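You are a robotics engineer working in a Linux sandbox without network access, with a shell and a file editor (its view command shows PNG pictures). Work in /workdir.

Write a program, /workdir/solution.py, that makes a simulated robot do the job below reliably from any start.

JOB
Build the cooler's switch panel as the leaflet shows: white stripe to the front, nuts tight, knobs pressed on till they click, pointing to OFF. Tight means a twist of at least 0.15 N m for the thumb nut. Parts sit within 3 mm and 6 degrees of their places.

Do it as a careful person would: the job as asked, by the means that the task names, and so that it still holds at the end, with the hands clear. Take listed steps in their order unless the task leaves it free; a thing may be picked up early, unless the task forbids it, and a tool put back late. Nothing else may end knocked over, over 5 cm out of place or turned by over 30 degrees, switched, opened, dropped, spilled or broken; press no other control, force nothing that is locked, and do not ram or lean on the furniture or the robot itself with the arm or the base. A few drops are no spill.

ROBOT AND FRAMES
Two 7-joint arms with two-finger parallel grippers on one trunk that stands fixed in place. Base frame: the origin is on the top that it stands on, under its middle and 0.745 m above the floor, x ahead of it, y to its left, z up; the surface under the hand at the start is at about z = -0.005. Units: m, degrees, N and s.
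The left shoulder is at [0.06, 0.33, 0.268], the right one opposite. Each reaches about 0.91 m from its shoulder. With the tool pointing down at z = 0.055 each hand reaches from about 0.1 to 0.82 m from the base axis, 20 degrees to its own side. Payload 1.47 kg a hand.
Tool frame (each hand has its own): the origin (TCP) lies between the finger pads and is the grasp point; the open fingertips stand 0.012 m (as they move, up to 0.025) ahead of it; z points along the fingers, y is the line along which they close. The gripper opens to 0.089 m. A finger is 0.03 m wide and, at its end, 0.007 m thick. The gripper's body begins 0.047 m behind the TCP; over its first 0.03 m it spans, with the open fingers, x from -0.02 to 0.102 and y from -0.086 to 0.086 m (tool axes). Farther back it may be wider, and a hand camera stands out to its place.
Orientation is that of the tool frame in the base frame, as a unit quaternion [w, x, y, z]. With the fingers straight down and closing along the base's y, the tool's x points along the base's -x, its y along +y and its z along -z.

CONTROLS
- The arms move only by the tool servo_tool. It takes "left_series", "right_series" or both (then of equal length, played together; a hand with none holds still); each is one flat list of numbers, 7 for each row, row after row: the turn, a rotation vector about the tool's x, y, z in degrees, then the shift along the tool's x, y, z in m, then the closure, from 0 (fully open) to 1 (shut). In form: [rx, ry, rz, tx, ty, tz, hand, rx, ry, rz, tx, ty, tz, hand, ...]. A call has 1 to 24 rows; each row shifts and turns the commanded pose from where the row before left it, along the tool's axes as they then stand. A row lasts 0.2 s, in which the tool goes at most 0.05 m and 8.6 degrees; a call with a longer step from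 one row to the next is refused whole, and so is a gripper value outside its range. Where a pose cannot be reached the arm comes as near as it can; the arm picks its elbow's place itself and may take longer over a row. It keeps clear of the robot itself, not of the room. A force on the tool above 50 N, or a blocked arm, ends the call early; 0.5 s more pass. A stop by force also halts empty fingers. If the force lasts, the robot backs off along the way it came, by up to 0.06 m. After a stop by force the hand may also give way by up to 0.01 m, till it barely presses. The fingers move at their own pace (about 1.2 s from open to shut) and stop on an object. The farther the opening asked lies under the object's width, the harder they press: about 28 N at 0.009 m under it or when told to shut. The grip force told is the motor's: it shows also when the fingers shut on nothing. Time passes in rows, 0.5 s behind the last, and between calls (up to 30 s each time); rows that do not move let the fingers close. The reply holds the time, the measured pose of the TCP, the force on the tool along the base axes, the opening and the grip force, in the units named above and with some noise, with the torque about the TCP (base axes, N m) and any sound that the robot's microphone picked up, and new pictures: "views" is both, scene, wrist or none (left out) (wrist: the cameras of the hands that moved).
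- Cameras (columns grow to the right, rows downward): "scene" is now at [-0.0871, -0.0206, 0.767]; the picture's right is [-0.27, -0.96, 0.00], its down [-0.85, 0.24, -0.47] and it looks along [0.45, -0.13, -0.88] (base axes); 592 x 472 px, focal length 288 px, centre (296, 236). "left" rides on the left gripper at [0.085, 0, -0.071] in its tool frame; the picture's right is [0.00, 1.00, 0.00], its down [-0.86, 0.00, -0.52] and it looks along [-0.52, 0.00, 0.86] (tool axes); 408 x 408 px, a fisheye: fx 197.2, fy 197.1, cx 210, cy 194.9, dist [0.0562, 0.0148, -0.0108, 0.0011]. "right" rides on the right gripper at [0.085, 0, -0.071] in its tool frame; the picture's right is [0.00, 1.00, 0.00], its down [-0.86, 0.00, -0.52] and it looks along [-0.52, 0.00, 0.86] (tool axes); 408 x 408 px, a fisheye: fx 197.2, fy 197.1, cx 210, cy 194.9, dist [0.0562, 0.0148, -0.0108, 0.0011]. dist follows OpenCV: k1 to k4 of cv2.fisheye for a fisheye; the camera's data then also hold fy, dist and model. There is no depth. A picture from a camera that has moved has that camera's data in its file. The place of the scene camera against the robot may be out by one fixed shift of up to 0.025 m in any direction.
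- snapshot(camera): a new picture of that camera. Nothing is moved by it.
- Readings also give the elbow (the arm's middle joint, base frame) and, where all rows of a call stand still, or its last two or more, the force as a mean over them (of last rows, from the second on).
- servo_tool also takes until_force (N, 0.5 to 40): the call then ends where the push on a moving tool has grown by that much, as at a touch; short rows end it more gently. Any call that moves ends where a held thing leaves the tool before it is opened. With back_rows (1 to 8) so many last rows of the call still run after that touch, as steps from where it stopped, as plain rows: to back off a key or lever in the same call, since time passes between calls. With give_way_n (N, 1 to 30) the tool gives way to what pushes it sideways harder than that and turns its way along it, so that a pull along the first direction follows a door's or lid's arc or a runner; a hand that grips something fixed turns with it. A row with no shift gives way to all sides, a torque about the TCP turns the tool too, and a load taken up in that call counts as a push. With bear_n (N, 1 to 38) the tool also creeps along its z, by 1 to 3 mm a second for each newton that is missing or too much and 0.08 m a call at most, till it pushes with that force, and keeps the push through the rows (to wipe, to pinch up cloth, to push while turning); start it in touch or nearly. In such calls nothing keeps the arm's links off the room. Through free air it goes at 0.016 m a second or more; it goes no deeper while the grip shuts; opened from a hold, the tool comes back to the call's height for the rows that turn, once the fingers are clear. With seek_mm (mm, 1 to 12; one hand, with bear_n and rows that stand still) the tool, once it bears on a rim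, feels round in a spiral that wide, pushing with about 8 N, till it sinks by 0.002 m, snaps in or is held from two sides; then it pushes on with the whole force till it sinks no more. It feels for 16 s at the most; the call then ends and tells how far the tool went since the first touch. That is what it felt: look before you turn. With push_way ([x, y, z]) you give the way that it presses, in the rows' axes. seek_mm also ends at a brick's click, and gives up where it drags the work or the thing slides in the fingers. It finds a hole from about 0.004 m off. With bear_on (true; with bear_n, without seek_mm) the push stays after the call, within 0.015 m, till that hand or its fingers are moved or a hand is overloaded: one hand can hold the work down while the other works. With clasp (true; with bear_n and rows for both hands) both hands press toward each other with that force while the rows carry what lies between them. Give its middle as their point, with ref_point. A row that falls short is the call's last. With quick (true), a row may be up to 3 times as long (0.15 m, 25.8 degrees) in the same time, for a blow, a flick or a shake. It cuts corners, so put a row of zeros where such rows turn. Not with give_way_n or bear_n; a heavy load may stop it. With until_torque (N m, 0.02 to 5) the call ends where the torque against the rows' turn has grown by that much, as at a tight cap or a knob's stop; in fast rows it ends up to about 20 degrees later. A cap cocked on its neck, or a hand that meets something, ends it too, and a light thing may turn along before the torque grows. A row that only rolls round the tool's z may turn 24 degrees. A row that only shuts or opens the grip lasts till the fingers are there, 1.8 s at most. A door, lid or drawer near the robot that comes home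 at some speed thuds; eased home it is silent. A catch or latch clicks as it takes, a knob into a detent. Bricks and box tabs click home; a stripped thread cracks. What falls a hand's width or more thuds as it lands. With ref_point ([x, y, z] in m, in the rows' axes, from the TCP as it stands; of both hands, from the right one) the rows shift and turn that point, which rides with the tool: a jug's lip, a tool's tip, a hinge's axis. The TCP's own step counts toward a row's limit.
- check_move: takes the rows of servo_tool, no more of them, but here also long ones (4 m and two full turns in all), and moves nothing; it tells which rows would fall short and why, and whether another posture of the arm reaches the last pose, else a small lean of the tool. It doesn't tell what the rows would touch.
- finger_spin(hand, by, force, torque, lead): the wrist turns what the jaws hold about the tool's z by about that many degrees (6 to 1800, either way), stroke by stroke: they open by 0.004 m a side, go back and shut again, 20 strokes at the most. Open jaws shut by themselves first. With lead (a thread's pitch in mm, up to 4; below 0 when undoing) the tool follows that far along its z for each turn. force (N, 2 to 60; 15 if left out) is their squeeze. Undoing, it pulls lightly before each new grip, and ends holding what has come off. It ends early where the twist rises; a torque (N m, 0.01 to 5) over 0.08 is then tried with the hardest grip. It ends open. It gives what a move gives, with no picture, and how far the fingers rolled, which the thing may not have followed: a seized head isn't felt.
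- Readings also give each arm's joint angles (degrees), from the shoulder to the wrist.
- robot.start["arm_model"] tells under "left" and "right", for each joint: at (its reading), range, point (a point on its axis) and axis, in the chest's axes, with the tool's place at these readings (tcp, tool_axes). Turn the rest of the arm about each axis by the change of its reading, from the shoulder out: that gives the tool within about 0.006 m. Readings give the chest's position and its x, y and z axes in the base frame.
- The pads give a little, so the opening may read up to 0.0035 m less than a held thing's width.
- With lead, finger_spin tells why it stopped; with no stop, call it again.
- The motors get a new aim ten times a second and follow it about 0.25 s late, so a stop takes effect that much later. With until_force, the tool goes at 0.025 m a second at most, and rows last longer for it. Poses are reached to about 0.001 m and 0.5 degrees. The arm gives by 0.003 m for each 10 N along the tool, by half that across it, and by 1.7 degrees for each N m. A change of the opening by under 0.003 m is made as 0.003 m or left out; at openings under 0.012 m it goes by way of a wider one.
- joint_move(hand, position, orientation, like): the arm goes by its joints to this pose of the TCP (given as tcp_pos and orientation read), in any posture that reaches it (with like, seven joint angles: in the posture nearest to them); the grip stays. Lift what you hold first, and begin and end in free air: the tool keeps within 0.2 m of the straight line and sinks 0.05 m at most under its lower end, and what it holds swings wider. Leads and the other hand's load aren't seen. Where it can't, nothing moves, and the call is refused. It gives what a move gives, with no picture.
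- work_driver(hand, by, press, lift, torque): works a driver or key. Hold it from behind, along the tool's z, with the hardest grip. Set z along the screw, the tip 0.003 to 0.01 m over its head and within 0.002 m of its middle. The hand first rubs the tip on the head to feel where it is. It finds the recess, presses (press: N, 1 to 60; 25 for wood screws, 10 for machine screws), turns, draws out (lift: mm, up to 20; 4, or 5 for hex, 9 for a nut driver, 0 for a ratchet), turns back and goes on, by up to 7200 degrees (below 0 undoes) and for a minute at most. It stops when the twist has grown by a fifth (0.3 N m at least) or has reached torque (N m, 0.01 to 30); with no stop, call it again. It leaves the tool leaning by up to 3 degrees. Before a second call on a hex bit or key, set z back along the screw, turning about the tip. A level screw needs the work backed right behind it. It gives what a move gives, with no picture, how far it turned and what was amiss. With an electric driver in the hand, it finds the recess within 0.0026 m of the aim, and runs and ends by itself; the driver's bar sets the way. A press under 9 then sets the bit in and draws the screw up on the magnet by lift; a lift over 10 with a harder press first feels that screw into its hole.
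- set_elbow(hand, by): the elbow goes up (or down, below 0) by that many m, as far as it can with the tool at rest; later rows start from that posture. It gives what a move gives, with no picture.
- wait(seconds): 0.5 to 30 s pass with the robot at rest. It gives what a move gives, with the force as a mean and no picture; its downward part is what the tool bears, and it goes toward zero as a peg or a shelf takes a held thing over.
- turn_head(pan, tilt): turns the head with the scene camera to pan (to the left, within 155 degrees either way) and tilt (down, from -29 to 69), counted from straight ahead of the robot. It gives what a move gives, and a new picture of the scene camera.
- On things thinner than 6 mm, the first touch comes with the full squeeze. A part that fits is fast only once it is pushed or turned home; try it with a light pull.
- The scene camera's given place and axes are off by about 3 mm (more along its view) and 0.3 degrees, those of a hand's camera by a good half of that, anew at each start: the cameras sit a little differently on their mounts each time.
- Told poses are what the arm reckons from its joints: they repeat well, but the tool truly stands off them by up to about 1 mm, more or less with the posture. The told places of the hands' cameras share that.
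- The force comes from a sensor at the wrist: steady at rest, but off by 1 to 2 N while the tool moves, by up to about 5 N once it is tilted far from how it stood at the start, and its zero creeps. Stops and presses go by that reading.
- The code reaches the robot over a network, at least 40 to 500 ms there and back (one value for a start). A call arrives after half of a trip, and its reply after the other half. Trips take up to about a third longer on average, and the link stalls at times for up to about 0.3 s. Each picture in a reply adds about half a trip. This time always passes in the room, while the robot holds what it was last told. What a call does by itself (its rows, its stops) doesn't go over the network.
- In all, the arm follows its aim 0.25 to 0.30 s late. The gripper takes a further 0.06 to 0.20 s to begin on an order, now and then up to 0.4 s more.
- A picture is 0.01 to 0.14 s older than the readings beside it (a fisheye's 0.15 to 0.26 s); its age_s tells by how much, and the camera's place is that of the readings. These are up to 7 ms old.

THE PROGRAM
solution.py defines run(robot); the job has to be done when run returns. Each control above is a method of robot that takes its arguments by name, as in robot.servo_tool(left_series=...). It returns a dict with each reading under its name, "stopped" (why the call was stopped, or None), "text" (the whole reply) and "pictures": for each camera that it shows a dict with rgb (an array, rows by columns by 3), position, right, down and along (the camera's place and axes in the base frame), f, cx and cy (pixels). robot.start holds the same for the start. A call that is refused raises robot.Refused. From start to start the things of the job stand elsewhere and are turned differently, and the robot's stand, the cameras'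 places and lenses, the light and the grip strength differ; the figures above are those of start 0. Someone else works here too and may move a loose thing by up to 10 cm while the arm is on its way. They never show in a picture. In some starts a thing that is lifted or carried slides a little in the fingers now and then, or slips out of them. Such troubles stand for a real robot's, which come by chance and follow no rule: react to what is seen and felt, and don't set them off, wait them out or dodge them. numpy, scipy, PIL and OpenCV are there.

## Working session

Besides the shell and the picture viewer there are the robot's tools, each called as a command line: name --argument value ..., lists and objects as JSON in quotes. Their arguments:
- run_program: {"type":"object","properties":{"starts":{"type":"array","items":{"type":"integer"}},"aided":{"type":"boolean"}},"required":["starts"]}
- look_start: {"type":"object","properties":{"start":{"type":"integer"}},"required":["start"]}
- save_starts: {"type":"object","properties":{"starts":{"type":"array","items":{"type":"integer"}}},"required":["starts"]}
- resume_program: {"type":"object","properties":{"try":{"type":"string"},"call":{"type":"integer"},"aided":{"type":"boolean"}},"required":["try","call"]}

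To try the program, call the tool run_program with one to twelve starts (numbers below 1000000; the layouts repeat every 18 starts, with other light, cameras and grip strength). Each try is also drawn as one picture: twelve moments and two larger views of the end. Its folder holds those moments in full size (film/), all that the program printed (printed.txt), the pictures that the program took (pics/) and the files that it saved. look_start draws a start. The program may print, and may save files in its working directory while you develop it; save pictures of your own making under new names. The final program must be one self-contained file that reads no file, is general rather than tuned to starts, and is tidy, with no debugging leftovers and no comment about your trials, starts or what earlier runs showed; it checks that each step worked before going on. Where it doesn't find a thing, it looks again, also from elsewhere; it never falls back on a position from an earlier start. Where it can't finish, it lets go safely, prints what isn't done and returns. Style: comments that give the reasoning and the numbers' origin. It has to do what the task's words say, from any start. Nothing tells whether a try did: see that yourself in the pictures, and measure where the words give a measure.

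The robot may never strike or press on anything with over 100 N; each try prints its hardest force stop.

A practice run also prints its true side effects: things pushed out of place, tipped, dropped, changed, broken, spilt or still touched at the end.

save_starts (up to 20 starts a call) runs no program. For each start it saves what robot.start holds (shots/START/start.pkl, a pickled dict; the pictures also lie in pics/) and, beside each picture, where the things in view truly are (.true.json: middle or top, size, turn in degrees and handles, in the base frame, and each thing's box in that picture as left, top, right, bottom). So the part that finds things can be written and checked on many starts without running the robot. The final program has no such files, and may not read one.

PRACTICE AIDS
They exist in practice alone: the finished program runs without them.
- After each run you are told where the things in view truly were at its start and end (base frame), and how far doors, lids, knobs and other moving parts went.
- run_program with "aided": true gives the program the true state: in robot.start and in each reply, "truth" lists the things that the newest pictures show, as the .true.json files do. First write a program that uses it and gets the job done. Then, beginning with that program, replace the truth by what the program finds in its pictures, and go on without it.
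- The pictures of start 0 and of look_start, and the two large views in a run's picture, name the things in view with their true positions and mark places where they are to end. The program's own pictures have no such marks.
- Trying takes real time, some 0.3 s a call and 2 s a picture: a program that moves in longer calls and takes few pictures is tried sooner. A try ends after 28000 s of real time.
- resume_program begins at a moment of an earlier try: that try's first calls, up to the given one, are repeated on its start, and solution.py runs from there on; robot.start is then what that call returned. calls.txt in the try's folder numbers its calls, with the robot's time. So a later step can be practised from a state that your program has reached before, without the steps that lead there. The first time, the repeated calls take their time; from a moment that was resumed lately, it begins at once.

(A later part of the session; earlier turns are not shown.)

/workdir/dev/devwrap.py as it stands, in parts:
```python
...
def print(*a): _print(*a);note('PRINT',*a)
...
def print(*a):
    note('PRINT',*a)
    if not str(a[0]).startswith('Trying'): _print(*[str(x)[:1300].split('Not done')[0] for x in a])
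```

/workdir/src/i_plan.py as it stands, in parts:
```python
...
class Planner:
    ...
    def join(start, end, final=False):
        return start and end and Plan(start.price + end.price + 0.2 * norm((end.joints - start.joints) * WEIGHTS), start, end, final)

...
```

```bash
cd /workdir && ls runs/023_start92 && cat > dev/final.py <<'EOF'
import glob,re,ast,sys,collections,builtins
parts=[]
for f in sorted(glob.glob('/workdir/src/*.py')):
    parts.append(''.join(l for l in open(f) if not l.rstrip().endswith('#D')).strip('\n'))
s='\n\n\n'.join(parts)+'\n';out=sys.argv[1] if len(sys.argv)>1 else '/tmp/final.py';open(out,'w').write(s)
t=ast.parse(s);L=s.split('\n');print(len(L),'lines')
for i,l in enumerate(L,1):
    if len(l)>120 or l!=l.rstrip(): print(i,len(l),l.strip())
loads=collections.Counter(n.id for n in ast.walk(t) if isinstance(n,ast.Name) and isinstance(n.ctx,ast.Load))
attrs=collections.Counter(n.attr for n in ast.walk(t) if isinstance(n,ast.Attribute) and isinstance(n.ctx,ast.Load))
stores={n.id for n in ast.walk(t) if isinstance(n,ast.Name) and not isinstance(n.ctx,ast.Load)}|{n.arg for n in ast.walk(t) if isinstance(n,ast.arg)}
for n in ast.walk(t):
    if isinstance(n,(ast.FunctionDef,ast.ClassDef)):
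        stores.add(n.name)
        if not loads[n.name] and not attrs[n.name] and n.name not in('run','__init__'): print('unused def',n.name)
    if isinstance(n,ast.ExceptHandler): stores.add(n.name)
    if isinstance(n,ast.alias):
        stores.add(n.asname or n.name)
        if not loads[n.asname or n.name]: print('unused import',n.name)
    if isinstance(n,ast.Attribute) and isinstance(n.ctx,ast.Store) and not attrs[n.attr]: print('unused attr',n.attr)
    if isinstance(n,ast.FunctionDef):
        ld={x.id for x in ast.walk(n) if isinstance(x,ast.Name) and isinstance(x.ctx,ast.Load)}
        for v in ({x.id for x in ast.walk(n) if isinstance(x,ast.Name) and isinstance(x.ctx,ast.Store)}|{a.arg for a in n.args.args})-ld-{'_','self'}: print('unused local',n.name,v)
for n in t.body:
    if isinstance(n,ast.Assign):
        for x in ast.walk(n.targets[0]):
            if isinstance(x,ast.Name) and not loads[x.id]: print('unused global',x.id)
print('undefined',set(loads)-stores-set(dir(builtins)))
print('3 blank',s.count('\n\n\n\n'))
EOF
python dev/final.py; cat src/e_body.py; grep -n "slate" src/*
```

```text
calls.txt
film
film.png
log.pkl
notes.txt
pics
printed.txt
solution.py
2192 lines
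597 122 corners = np.array([[x, 0, z] for x, z in ((-0.21, 0), (0.21, 0), (0.21, LEAFLET.high[2]), (-0.21, LEAFLET.high[2]))])
606 126 inner, outer = (sample(view.rgb, view.project(places[:, None] + apply(frame, rim + s * inward))) for s in (1, -1))
629 126 return np.concatenate([misfit(v, m, p, v.told @ lens[v.arm]) for v, m, p in zip(own + views, near + far, places)])
951 128 self.body = [*(Thing('pillar', PILLAR, at) for at in feet), Thing('mast', MAST, pose()), Thing('pole', POLE, POLE_POSE)]
1137 123 return np.c_[gaps, self.other.column.gap(centres, radii).min(-1), self_gap(ball_centres(self.side, joints)) - 0.02]
1200 121 self.swings(DRAWN_UP, goal[6], 30), *(self.swings(FOLDED, roll, 30) for roll in (-100, 100))])
1224 121 short.append(next(b for b in path[::-1] if passed[a, b] or cost[a, b] and clear(nodes[a], nodes[b])))
1259 125 price = np.abs(joints[:, 0] - self.joints[0]) + joints[:, 3] + 150 * (joints[:, 0] > 105)  # That is behind the mast.
1260 131 price -= 4000 * np.minimum(self.between(joints, others[[0, -1]]), 0.08) + 2000 * self.between(joints, others).clip(0, 0.08)
1301 124 offers += [(arm, q, seen(room.view(arm.picture, arm, q))) for q in joints[arm.spare(joints, arm.gap).min(1) > 0.03]]
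1304 121 gains = [np.sqrt(np.minimum(known + new, 1)).mean() - np.sqrt(np.minimum(known, 1)).mean() for *_, new in offers]
1306 124 effort = [1 + norm((q - arm.joints) * WEIGHTS) / 400 + (q[0] > 80) + (arm.tool[2, 3] > 0.5) for arm, q, _ in offers]
1410 121 """The ways to hold the part as it lies; with edgewise, also those at the very edge of the 30 mm wide fingers."""
1433 121 price = 3 * abs(pitch) + 30 * tips.index(tip) + 2 * abs(offset) + 50 * (corner != usual) + 400 * skew
1461 121 best = max(best, *(self.scored(views, shifted(best[1], 4 * MM * way), spread) for way in HEXAGON), key=first)
1496 130 turns = [turn(2, yaw) @ turn(0, over) for over in (0, 180) for yaw in range(0, 360, 8 if abs(at[2, 2]) > 0.5 else 30)]
1517 126 sides + [(180, 117)], [partial(coloured_mark, 'brass', 'bench')]) for colour in ('yellow', 'black', 'blue')]
1524 165 return parts + [Part('pointer knob', KNOB, all_round(38, 15), (3.5, 8), 360, [(15, 90)], [partial(coloured_mark, colour, 'white') for colour in ('red', 'hole')])
1691 133 return start and end and Plan(start.price + end.price + 0.2 * norm((end.joints - start.joints) * WEIGHTS), start, end, final)
1724 136 return next(filter(None, (self.put_by(start, at[:3, :3]) for start in sorted(self.starts(at, PITCHES, True), key=first))), None)
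1738 122 return next(filter(None, (self.put_by(start, rotation) for _, start, rotation in sorted(plans, key=first))), None)
1756 123 ends = filter(None, itertools.starmap(self.end, itertools.product(self.room.arms, part.holds(pitches), seats)))
1758 127 onward = partial(self.to_seat, sorted((end._replace(price=end.price + end.hold.price) for end in ends), key=first))
1804 126 at = refine(views, part.shape, at, (0.01, 0.01, 0.0005 * (len(views) - 1), 0, 0, 0.3 * (not part.round)), (2, 1.5))[0]
2144 125 *[seat('pointer knob', x, 40, 11, 3, PITCHES, SHAFT, [point_to_off, click, point_to_off]) for x in (-72, 0, 72)]]
unused local lower reply
undefined set()
3 blank 0
# ----------------------------------------------------------------------------
# The robot's body: kinematics and a coat of balls for clearance
# ----------------------------------------------------------------------------

# Steps from joint to joint with all joints at zero, worked out from arm_model.
# The left arm is the right one's mirror image.
SHOULDER = {'left': np.array([0.06, 0.33, 0.268]), 'right': np.array([0.06, -0.33, 0.268])}
SENSE = {'left': np.array([-1, 1, -1, 1, -1, 1, -1]), 'right': np.ones(7)}
STEPS = np.array([[0, 0, 0], [0, 0, 0], [0, 0, 293], [52.5, 0, 0], [-77.5, 0, 342.5], [0, 0, 0], [-76, 0, 97]]) * MM
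TOOL_LENGTH = 0.1498
RANGES = np.array([[-175, 175], [-116, 118], [-175, 175], [-3, 181], [-175, 175], [-95, 178], [-175, 175]])

# Link (7 is the tool), centre and radius in mm, laid over pictures of the arms.
BALLS = np.array([
    (0, 0, 0, -255, 62), (0, 0, 0, -200, 48), (0, 0, 0, -150, 48), (0, 0, 0, -100, 50), (0, 0, 0, -50, 52),
    (0, 0, -15, 0, 55), (0, 0, 30, 0, 55),
    (1, 0, 70, 0, 54), (1, 0, 82, 60, 40), (1, 0, 72, 125, 50), (1, 0, 30, 135, 52), (1, 0, 0, 150, 52),
    (2, 0, 0, -80, 48), (2, 20, 0, -40, 50), (2, 52, 25, 0, 52), (2, 52, -25, 0, 50),
    (3, 0, -62, 0, 46), (3, -35, -70, 55, 36), (3, -75, -58, 115, 44), (3, -77, 0, 108, 50),
    (4, 0, 0, -175, 46), (4, 0, 0, -125, 46), (4, 0, -48, -70, 38), (4, 0, -55, 0, 40),
    (5, 0, 0, 0, 45), (5, -76, 0, -22, 46), (5, -76, 0, 15, 44), (5, -76, 0, 55, 42),
    (7, 0, 0, -145, 42), (7, 0, 0, -110, 42), (7, -38, 0, -97, 24), (7, 0, 30, -70, 24), (7, 0, -30, -70, 24),
    (7, 90, 0, -86, 23), (7, 58, 0, -108, 14),
])
HAND = BALLS[BALLS[:, 0] == 7]
PILLAR = Shape(cyl('white', 64, 0, 22), cyl('white', 48, 0, 260), box('white', -105, 0, -28, 28, 15, 50))
FOOTPLATE = Shape(box('slate', -88, 78, -67, 67, -15, 0))
MAST = Shape(cyl('grey', 54, -15, 48), cyl('black', 44, 48, 85), box('black', -70, 68, -23, 23, 85, 104),
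             cyl('black', 36, 88, 114, x=-78))
POLE = Shape(box('black', -16, 16, -16, 16, 0, 660), box('black', -100, 120, -110, 110, 640, 800))
POLE_POSE = pose([0, 0, 0.1], turn(1, -14))


def finger_balls(gap):
    """Rows like those of BALLS for the fingertips with 4 mm of their way, the fingers and the knuckles."""
    g, tip = gap / 2 / MM, fingertip(gap) / MM
    half = [(x, g + y, tip, 0) for x in (-15, -7.5, 0, 7.5, 15) for y in (-4, 0, 3.5, 7)]
    half += [(x, g + 6, tip - z, 6) for x in (-10, 0, 10) for z in (24, 36)] + [(0, g * 0.6 + 36, -48, 22)]
    return np.array([(7, x, s * y, z, radius) for x, y, z, radius in half for s in (1, -1)])


def link_frames(side, joints):
    """Origins (..., 8, 3) and axes (..., 8, 3, 3) of the seven links and the tool."""
    joints = np.asarray(joints) * SENSE[side]
    origin, axes, origins, frames = SHOULDER[side], np.eye(3), [], []
    for i in range(7):
        origin = origin + axes @ STEPS[i]
        axes = axes @ turn(2 - i % 2, joints[..., i])
        origins.append(np.broadcast_to(origin, axes.shape[:-1]))
        frames.append(axes)
    origins.append(origin + axes[..., 2] * TOOL_LENGTH)
    frames.append(axes * [-1, -1, 1])
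    return np.stack(origins, -2), np.stack(frames, -3)


def tool_at(side, joints):
    origins, frames = link_frames(side, joints)
    return pose(origins[7], frames[7])


def ball_centres(side, joints, balls=BALLS):
    origins, frames = link_frames(side, joints)
    link, local = balls[:, 0].astype(int), balls[:, 1:4] * MM
    local[link < 7, 1] *= SENSE[side][0]
    return origins[..., link, :] + np.einsum('...nij,nj->...ni', frames[..., link, :, :], local)


def postures(side, tool, rolls=np.arange(-168, 169, 4.0)):
    """All joint sets that give a tool pose, solved exactly for a row of last-joint angles."""
    axes6 = (tool[:3, :3] * [-1, -1, 1]) @ turn(2, -rolls)
    wrist = tool[:3, 3] - tool[:3, 2] * TOOL_LENGTH - axes6 @ STEPS[6] - SHOULDER[side]
    upper, fore = STEPS[2] + STEPS[3], STEPS[4]

    def slope(v):
        return np.degrees(np.arctan2(v[..., 0], v[..., 2]))

    found = []
    with np.errstate(invalid='ignore'):
        cos = (norm(wrist) ** 2 - norm(upper) ** 2 - norm(fore) ** 2) / (2 * norm(upper) * norm(fore))
        q4 = np.degrees(np.arccos(cos)) + slope(upper) - slope(fore)
        in4, in6 = turn(1, -q4) @ upper + fore, np.einsum('nji,nj->ni', axes6, wrist)
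        bend = np.degrees(np.arcsin(-in6[:, 1] / in4[:, 0]))
        for q5 in (bend, 180 - bend):
            q6 = slope(np.einsum('nij,nj->ni', turn(2, -q5), in4)) - slope(in6)
            m = axes6 @ turn(1, -q6) @ turn(2, -q5) @ turn(1, -q4)
            for s in (1, -1):
                q1, q3 = np.degrees(np.arctan2([s * m[:, 1, 2], s * m[:, 2, 1]], [s * m[:, 0, 2], -s * m[:, 2, 0]]))
                found.append(np.c_[q1, s * np.degrees(np.arccos(m[:, 2, 2])), q3, q4, q5, q6, rolls])
        joints = wrap(np.concatenate(found))
    return joints[slack(joints) > 6] * SENSE[side]


def slack(joints):
    """Degrees left to the nearest joint's end."""
    return np.minimum(joints - RANGES[:, 0], RANGES[:, 1] - joints).min(-1)


def flipped(joints):
    """Whether the wrist is turned over, which brings the hand 0.15 m nearer to its pillar."""
    return joints[..., 5] < 0


def self_gap(centres):
    """Room between an arm's forearm and hand on one side and its pillar and upper arm on the other."""
    near, far = BALLS[:, 0] <= 1, BALLS[:, 0] >= 4
    between = norm(centres[..., near, None, :] - centres[..., None, far, :])
    return (between - (BALLS[near, 4, None] + BALLS[far, 4]) * MM).min((-1, -2))


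def downward(yaw, pitch=0.0):
    """Tool axes with the fingers down, the camera behind them, leaning ahead by pitch."""
    return turn(2, yaw) @ turn(1, -pitch) @ np.diag([-1.0, 1, -1])


src/b_shape.py:11:    'steel': (170, 165, 160), 'grey': (104, 105, 109), 'slate': (62, 63, 66), 'hole': (14, 14, 14),
src/e_body.py:27:FOOTPLATE = Shape(box('slate', -88, 78, -67, 67, -15, 0))
```

```bash
cd /workdir && python dev/final.py; wc -l src/*; cat dev/ed.py; cat dev/mk.sh
```

```text
2192 lines
597 122 corners = np.array([[x, 0, z] for x, z in ((-0.21, 0), (0.21, 0), (0.21, LEAFLET.high[2]), (-0.21, LEAFLET.high[2]))])
606 126 inner, outer = (sample(view.rgb, view.project(places[:, None] + apply(frame, rim + s * inward))) for s in (1, -1))
629 126 return np.concatenate([misfit(v, m, p, v.told @ lens[v.arm]) for v, m, p in zip(own + views, near + far, places)])
951 128 self.body = [*(Thing('pillar', PILLAR, at) for at in feet), Thing('mast', MAST, pose()), Thing('pole', POLE, POLE_POSE)]
1137 123 return np.c_[gaps, self.other.column.gap(centres, radii).min(-1), self_gap(ball_centres(self.side, joints)) - 0.02]
1200 121 self.swings(DRAWN_UP, goal[6], 30), *(self.swings(FOLDED, roll, 30) for roll in (-100, 100))])
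1224 121 short.append(next(b for b in path[::-1] if passed[a, b] or cost[a, b] and clear(nodes[a], nodes[b])))
1259 125 price = np.abs(joints[:, 0] - self.joints[0]) + joints[:, 3] + 150 * (joints[:, 0] > 105)  # That is behind the mast.
1260 131 price -= 4000 * np.minimum(self.between(joints, others[[0, -1]]), 0.08) + 2000 * self.between(joints, others).clip(0, 0.08)
1301 124 offers += [(arm, q, seen(room.view(arm.picture, arm, q))) for q in joints[arm.spare(joints, arm.gap).min(1) > 0.03]]
1304 121 gains = [np.sqrt(np.minimum(known + new, 1)).mean() - np.sqrt(np.minimum(known, 1)).mean() for *_, new in offers]
1306 124 effort = [1 + norm((q - arm.joints) * WEIGHTS) / 400 + (q[0] > 80) + (arm.tool[2, 3] > 0.5) for arm, q, _ in offers]
1410 121 """The ways to hold the part as it lies; with edgewise, also those at the very edge of the 30 mm wide fingers."""
1433 121 price = 3 * abs(pitch) + 30 * tips.index(tip) + 2 * abs(offset) + 50 * (corner != usual) + 400 * skew
1461 121 best = max(best, *(self.scored(views, shifted(best[1], 4 * MM * way), spread) for way in HEXAGON), key=first)
1496 130 turns = [turn(2, yaw) @ turn(0, over) for over in (0, 180) for yaw in range(0, 360, 8 if abs(at[2, 2]) > 0.5 else 30)]
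1517 126 sides + [(180, 117)], [partial(coloured_mark, 'brass', 'bench')]) for colour in ('yellow', 'black', 'blue')]
1524 165 return parts + [Part('pointer knob', KNOB, all_round(38, 15), (3.5, 8), 360, [(15, 90)], [partial(coloured_mark, colour, 'white') for colour in ('red', 'hole')])
1691 133 return start and end and Plan(start.price + end.price + 0.2 * norm((end.joints - start.joints) * WEIGHTS), start, end, final)
1724 136 return next(filter(None, (self.put_by(start, at[:3, :3]) for start in sorted(self.starts(at, PITCHES, True), key=first))), None)
1738 122 return next(filter(None, (self.put_by(start, rotation) for _, start, rotation in sorted(plans, key=first))), None)
1756 123 ends = filter(None, itertools.starmap(self.end, itertools.product(self.room.arms, part.holds(pitches), seats)))
1758 127 onward = partial(self.to_seat, sorted((end._replace(price=end.price + end.hold.price) for end in ends), key=first))
1804 126 at = refine(views, part.shape, at, (0.01, 0.01, 0.0005 * (len(views) - 1), 0, 0, 0.3 * (not part.round)), (2, 1.5))[0]
2144 125 *[seat('pointer knob', x, 40, 11, 3, PITCHES, SHAFT, [point_to_off, click, point_to_off]) for x in (-72, 0, 72)]]
unused local lower reply
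undefined set()
3 blank 0
   105 src/a_head.py
   139 src/b_shape.py
    70 src/c_models.py
   512 src/d_vision.py
   114 src/e_body.py
   331 src/f_arm.py
    84 src/g_survey.py
   251 src/h_parts.py
   179 src/i_plan.py
   442 src/j_work.py
  2227 total
def sub(f,a,b):
    f='/workdir/src/'+f.replace('.py','')+'.py' if '/' not in f else f
    s=open(f).read();assert s.count(a)==1,(f,a,s.count(a));open(f,'w').write(s.replace(a,b))
def cut(f,a,b,new):
    """replace from a up to (not including) b"""
    f='/workdir/src/'+f.replace('.py','')+'.py' if '/' not in f else f
    s=open(f).read();i=s.index(a);j=s.index(b,i) if b else len(s);open(f,'w').write(s[:i]+new+s[j:])
#!/bin/bash
# usage: mk.sh [extra dev files]
cd /workdir; cat src/*.py "$@" dev/devwrap.py > solution.py; python -c "import ast;ast.parse(open('solution.py').read())" && wc -l solution.py
```

```bash
cd /workdir && cat src/a_head.py src/b_shape.py src/c_models.py
```

```text
"""Builds the cooler's switch panel in the leaflet's order."""
import itertools
from collections import namedtuple
from contextlib import suppress
from functools import partial
from operator import itemgetter

import cv2
import numpy as np
from scipy.sparse.csgraph import dijkstra
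from scipy.spatial.distance import cdist
from scipy.spatial.transform import Rotation

MM = 0.001
UP = np.array([0.0, 0.0, 1.0])
HEXAGON = np.array([[np.cos(a), np.sin(a), 0] for a in np.radians([0, 180, 60, 240, 120, 300])])
first = itemgetter(0)


class Trouble(Exception):
    """A step did not go as meant; the message says what was seen or felt."""


class NoWay(Trouble):
    """A move was not begun, because it could not be made safely."""


class Slip(Trouble):
    """A held part fell out of the fingers."""


class Unfinished(Exception):
    """There is nothing left to try."""


# ----------------------------------------------------------------------------
# Poses: 4 x 4 matrices, metres and degrees
# ----------------------------------------------------------------------------

def turn(axis, degrees):
    """Rotation matrices about axis 0, 1 or 2."""
    a = np.radians(degrees)
    i, j = (axis + 1) % 3, (axis + 2) % 3
    m = np.zeros(np.shape(a) + (3, 3))
    m[..., axis, axis] = 1
    m[..., i, i] = m[..., j, j] = np.cos(a)
    m[..., j, i] = np.sin(a)
    m[..., i, j] = -np.sin(a)
    return m


def pose(place=(0, 0, 0), rotation=None, yaw=0.0):
    m = np.eye(4)
    m[:3, :3] = turn(2, yaw) if rotation is None else rotation
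    m[:3, 3] = place
    return m


def inverse(m):
    return pose(-m[:3, :3].T @ m[:3, 3], m[:3, :3].T)


def apply(m, points):
    return np.asarray(points) @ m[:3, :3].T + m[:3, 3]


def shifted(m, by):
    return pose(m[:3, 3] + by, m[:3, :3])


def nudged(m, step):
    """m shifted by step[:3] and turned about its own origin by step[3:] (radians)."""
    return pose(m[:3, 3] + step[:3], cv2.Rodrigues(np.array(step[3:], float))[0] @ m[:3, :3])


def yaw_of(m):
    return np.degrees(np.arctan2(m[1, 0], m[0, 0]))


def lean_of(m):
    return np.degrees(np.arccos(np.clip(m[2, 2], -1, 1)))


def upright(m):
    return lean_of(m) < 20


def wrap(degrees, period=360.0):
    return (degrees + period / 2) % period - period / 2


def norm(v):
    return np.sqrt(np.sum(np.square(v), axis=-1))


def unit(v):
    return v / (norm(v)[..., None] + 1e-12)


def apart(a, b):
    """Distance and angle between two poses."""
    cos = (np.trace(a[:3, :3].T @ b[:3, :3]) - 1) / 2
    return norm(a[:3, 3] - b[:3, 3]), np.degrees(np.arccos(np.clip(cos, -1, 1)))


# ----------------------------------------------------------------------------
# Shapes: boxes and upright cylinders, used both for seeing and for clearance
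# ----------------------------------------------------------------------------

# Colours of top faces as the cameras show them once the bench is scaled to a grey of 115.
# A solid of 'any' colour only takes up room: its outline is not looked for.
COLOURS = {
    'bench': (115, 115, 115), 'any': (110, 100, 90), 'blue': (28, 68, 114), 'black': (34, 33, 33),
    'yellow': (156, 122, 28), 'red': (120, 28, 24), 'green': (40, 82, 42), 'brass': (115, 78, 20),
    'navy': (66, 76, 110), 'white': (176, 171, 167), 'cream': (155, 152, 142), 'wood': (122, 95, 63),
    'steel': (170, 165, 160), 'grey': (104, 105, 109), 'slate': (62, 63, 66), 'hole': (14, 14, 14),
}
LABELS = list(COLOURS)
# A second round of labels stands for upright faces, which get two thirds of the light.
PALETTE = np.array([np.multiply(colour, light) for light in (1, 0.65) for colour in COLOURS.values()], np.float32)


def box(colour, x0, x1, y0, y1, z0, z1):
    return colour, (x0, y0, z0), (x1, y1, z1), False, 0


def cyl(colour, radius, z0, z1, x=0, y=0, bore=0):
    return colour, (x - radius, y - radius, z0), (x + radius, y + radius, z1), True, bore


class Shape:
    """A rigid thing made of solids, which are given in millimetres."""

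    def __init__(self, *solids):
        colour, low, high, is_round, bore = zip(*solids)
        low, high = np.array(low) * MM, np.array(high) * MM
        self.solids = solids
        self.label = np.array([LABELS.index(c) for c in colour])
        self.centre, self.half = (low + high) / 2, np.abs(high - low) / 2
        self.round, self.bore = np.array(is_round), np.array(bore) * MM
        self.low, self.high = (self.centre - self.half).min(0), (self.centre + self.half).max(0)
        self.middle = (self.low + self.high) / 2
        self.size = norm(self.high - self.middle)
        self._rims = None

    def rims(self):
        """Points along all sharp edges, about 2 mm apart, with their tangents."""
        if self._rims is None:
            points, tangents = [], []
            for c, h, is_round, bore in zip(self.centre, self.half, self.round, self.bore):
                for side in (1, -1) if h[2] > 0.3 * MM else (1,):
                    for r in [r for r in (h[0], bore) if is_round and r > 0]:
                        a = np.linspace(0, 2 * np.pi, int(np.clip(r / MM * 3, 12, 48)), False)
                        points.append(c + np.c_[r * np.cos(a), r * np.sin(a), 0 * a + side * h[2]])
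                        tangents.append(np.c_[-np.sin(a), np.cos(a), 0 * a])
                    for axis, other in itertools.product(range(3), (1, -1)):
                        if is_round or h[axis] < 0.9 * MM:
                            continue
                        count = int(np.clip(h[axis] / MM, 1, 40))
                        u = np.tile(np.insert([float(other), side], axis, 0), (count, 1))
                        u[:, axis] = np.linspace(-1, 1, count + 2)[1:-1]
                        points.append(c + u * h)
                        tangents.append(np.tile(np.eye(3)[axis], (count, 1)))
            self._rims = np.concatenate(points), np.concatenate(tangents)
        return self._rims

    def outline(self, eye):
        """The rims plus the cylinders' flanks as they are seen from eye."""
        points, tangents = ([a] for a in self.rims())
        for c, h in zip(self.centre[self.round], self.half[self.round]):
            across = unit(np.array([c[1] - eye[1], eye[0] - c[0], 0])) * h[0]
            rise = np.linspace(-1, 1, int(h[2] / MM) + 2)[1:-1, None] * h[2] * UP
            points += [c + across + rise, c - across + rise]
            tangents.append(np.tile(UP, (2 * len(rise), 1)))
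        return np.concatenate(points), np.concatenate(tangents)

    def cast(self, eye, points, grow=0.0):
        """First hit of the rays eye -> points: its label (0 for none) and its share of the way."""
        o = (eye - self.centre).astype(np.float32)
        d = (points - eye).astype(np.float32) + np.float32(1e-9)
        h = (self.half + grow).astype(np.float32)
        mid, span = -o.T[:, None] / d.T[..., None], h.T[:, None] / np.abs(d.T[..., None])
        near, far = (mid - span).max(0), (mid + span).min(0)
        k = self.round
        if k.any():
            flat = (d[:, :2] ** 2).sum(1)[:, None]
            closest = -(d[:, :2] @ o[k, :2].T) / flat
            miss = (d[:, :1] * o[k, 1] - d[:, 1:2] * o[k, 0]) ** 2 / flat
            outer = np.sqrt(np.maximum(h[k, 0] ** 2 - miss, 0) / flat)
            inner = np.sqrt(np.maximum(self.bore[k] ** 2 - miss, 0) / flat)
            enter = np.maximum(near[:, k], closest - outer)
            near[:, k] = np.where(np.abs(enter - closest) < inner, closest + inner, enter)
            far[:, k] = np.minimum(far[:, k], closest + outer)
        near[(near >= far) | (near <= 0)] = np.inf
        share = near.min(1)
        return np.where(np.isfinite(share), self.label[near.argmin(1)], 0), share

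    def lit(self, eye, points, up):
        """Like cast, but faces that don't look up get the labels of their shaded colours."""
        label, share = self.cast(eye, points)
        hit = label > LABELS.index('any')
        ends = eye + (points[hit] - eye) * share[hit, None]
        label[hit] += len(LABELS) * (self.distance(ends + 0.04 * MM * up) < 0.02 * MM)
        return label, share

    def distance(self, points):
        """Signed distance of points from the nearest solid."""
        rel = np.abs(points[..., None, :] - self.centre)
        d = rel - self.half
        k = self.round
        d[..., k, 0] = norm(rel[..., k, :2]) - self.half[k, 0]
        d[..., k, 1] = -1
        return (norm(np.maximum(d, 0)) + np.minimum(d.max(-1), 0)).min(-1)


class Thing:
    """A shape somewhere in the room; its pose is None while it has not been found."""

    def __init__(self, name, shape, at=None):
        self.name, self.shape, self.pose = name, shape, at

    @property
    def middle(self):
        return apply(self.pose, self.shape.middle)

    def gap(self, centres, radii, enough=0.07):
        """Room between this thing and each ball; more than enough is not worked out."""
        local = apply(inverse(self.pose), centres)
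        gaps = norm(local - np.clip(local, self.shape.low, self.shape.high))
        close = gaps - radii < enough
        gaps[close] = self.shape.distance(local[close])
        return gaps - radii

    def cast(self, eye, points, grow=0.0):
        """Like Shape.cast, in the base frame."""
        label, share = np.zeros(len(points), int), np.full(len(points), np.inf)
        way = self.middle - eye
        near = way @ way - (unit(points - eye) @ way) ** 2 < (self.shape.size + 2 * grow) ** 2
        if near.any():
            back = inverse(self.pose)
            label[near], share[near] = self.shape.cast(apply(back, eye), apply(back, points[near]), grow)
        return label, share


# ----------------------------------------------------------------------------
# The panel's parts, measured in millimetres from close pictures.  Each has its
# origin under its middle; on the chassis x runs to the right and y to the back.
# ----------------------------------------------------------------------------

def switch_shape(colour):
    return Shape(box(colour, -14.7, 14.7, -12.7, 12.7, 0, 21), cyl(colour, 4.7, 21, 27.4), cyl('white', 3, 27.4, 40),
                 *[box('brass', x - 2.1, x + 2.1, 12.7, 21, 4.6, 5.1) for x in (-7.5, 0, 7.5)])


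def switch_frame(colour, x):
    return [box(colour, x - 18.5, x + 18.5, -16.5, -13.6, 11, 17.4),
            *[box(colour, x + s * 15.7, x + s * 18.5, -13.6, 13.6, 11, 17.4) for s in (1, -1)],
            *[box(colour, x + s * 11.1, x + s * 18.5, 13.6, 16.5, 11, 17.4) for s in (1, -1)]]


SEATS = (box('cream', -147.8, 147.8, -28.8, 28.8, 6, 11),
         *switch_frame('blue', -72), *switch_frame('black', 0), *switch_frame('yellow', 72),
         cyl('red', 11.4, 11, 17.3, x=-36, bore=8.5), cyl('green', 12.4, 11, 17.3, x=36, bore=9.5),
         box('cream', -122, -98, -21, 21, 11, 19), box('cream', 102, 118, -18, 18, 11, 23),
         *[s for x in (-137, 137) for s in (cyl('cream', 6, 11, 34, x=x), cyl('steel', 2.8, 34, 55, x=x))])
CHASSIS_IN_JIG = Shape(box('wood', -162.5, 162.5, -43.5, 43.5, 0, 6), *SEATS)
# The chassis has 2 mm of play in its jig, so the jig's own outline is left out of fine measures.
CHASSIS = Shape(box('any', -163, 163, -44, 44, 0, 5.9), box('wood', -160, 160, -41, 41, 0, 6), *SEATS)
PLATE = Shape(box('navy', -148, 148, -29, 29, 0, 26), box('white', -144, 144, -29.2, -29, 8.5, 16.7),
              *[cyl('hole', r, 25.9, 26.1, x=x) for x, r in
                ((-137, 3.4), (-72, 5.7), (-36, 6.75), (0, 5.7), (36, 7.2), (72, 5.7), (137, 3.4))])
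LAMP = Shape(cyl('red', 7.7, 0, 12), cyl('red', 5.75, 12, 29.8))
FUSE = Shape(cyl('green', 8.8, 0, 12.8), cyl('green', 6.45, 12.8, 30.5))
# On its long sides the capacitor has two lines of print, which blur to pale bands.
CAPACITOR = Shape(box('grey', -8.6, 8.6, -17.6, 17.6, 0, 21),
                  box('cream', -8.7, 8.7, -11, 11, 11, 18), box('cream', -8.7, 8.7, -13, 13, 3.4, 7.4))
NUT = Shape(cyl('brass', 7, 0, 5), cyl('brass', 10.8, 5, 14.2), cyl('hole', 3, 14.1, 14.3))
KNOB = Shape(cyl('white', 19, 0, 17.3), cyl('hole', 3, -0.1, 0.1), box('red', -1.2, 1.2, 4.3, 16.7, 17.7, 17.9))

# What stands out of the face plate for a nut and for a knob, with the plate around it.
PLATE_TOP = (box('any', -26, 26, -26, 26, -3, -2), cyl('navy', 20, -3, -1.5))
STUD = Shape(cyl('steel', 2.8, 0, 18), *PLATE_TOP)
SHAFT = Shape(cyl('white', 3, 0, 13), *PLATE_TOP)

# The leaflet is a tent card.  Its origin is the middle of its face's foot, from
# where the face leans back; all that lies behind the face counts as solid.
LEAFLET_FACE = Shape(box('white', -210, 210, 0, 0.1, 0, 308))
LEAFLET = Shape(box('white', -213, 213, -3, 20, -5, 312), box('white', -213, 213, 0, 170, 0, 200))
LEAFLET_LEAN = pose(rotation=turn(0, -30))
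# The jig is screwed to the bench, so the bench and the wall behind it are given in the jig's frame.
# From about 0.35 m to the right the wall carries a shelf on tapering brackets.
BENCH = Shape(box('bench', -700, 700, -340, 460, -1000, 1000))
WALL = Shape(box('wood', -3000, 3000, 460, 1500, -100, 2000),
             *[box('wood', 230, 3000, y, 460, z, 2000) for y, z in ((420, 570), (370, 660), (310, 710), (205, 745))])

# The wide open fingers' pads and tips in the tool frame, as their camera sees them.
PADS = Shape(*[solid for s in (1, -1) for solid in (
    box('hole', -13.8, 13.8, s * 44.2, s * 46.2, -30, 11.1), box('hole', -14.6, 14.6, s * 46.2, s * 52.2, -30, 11.9),
    box('any', 0, 20, s * 45, s * 56, -30, 0), box('any', -20, 20, s * 41, s * 56, -40, -28))])


def fingertip(gap):
    """How far the tips stand ahead of the TCP: the fingers swing on 55 mm links."""
    return np.sqrt(0.055 ** 2 - (gap / 2 - 0.009) ** 2) - 0.0298


def finger_shape(gap):
    g, tip = gap / 2 / MM, fingertip(gap) / MM
    return Shape(*[solid for s in (1, -1) for solid in (
        box('hole', -15, 15, s * g, s * (g + 7), tip - 38, tip),
        box('hole', -15, 15, s * (g + 2), s * (g + 12), tip - 45, tip - 18),
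        box('hole', -18, 18, s * g, s * (g + 40), tip - 75, tip - 38))])
```

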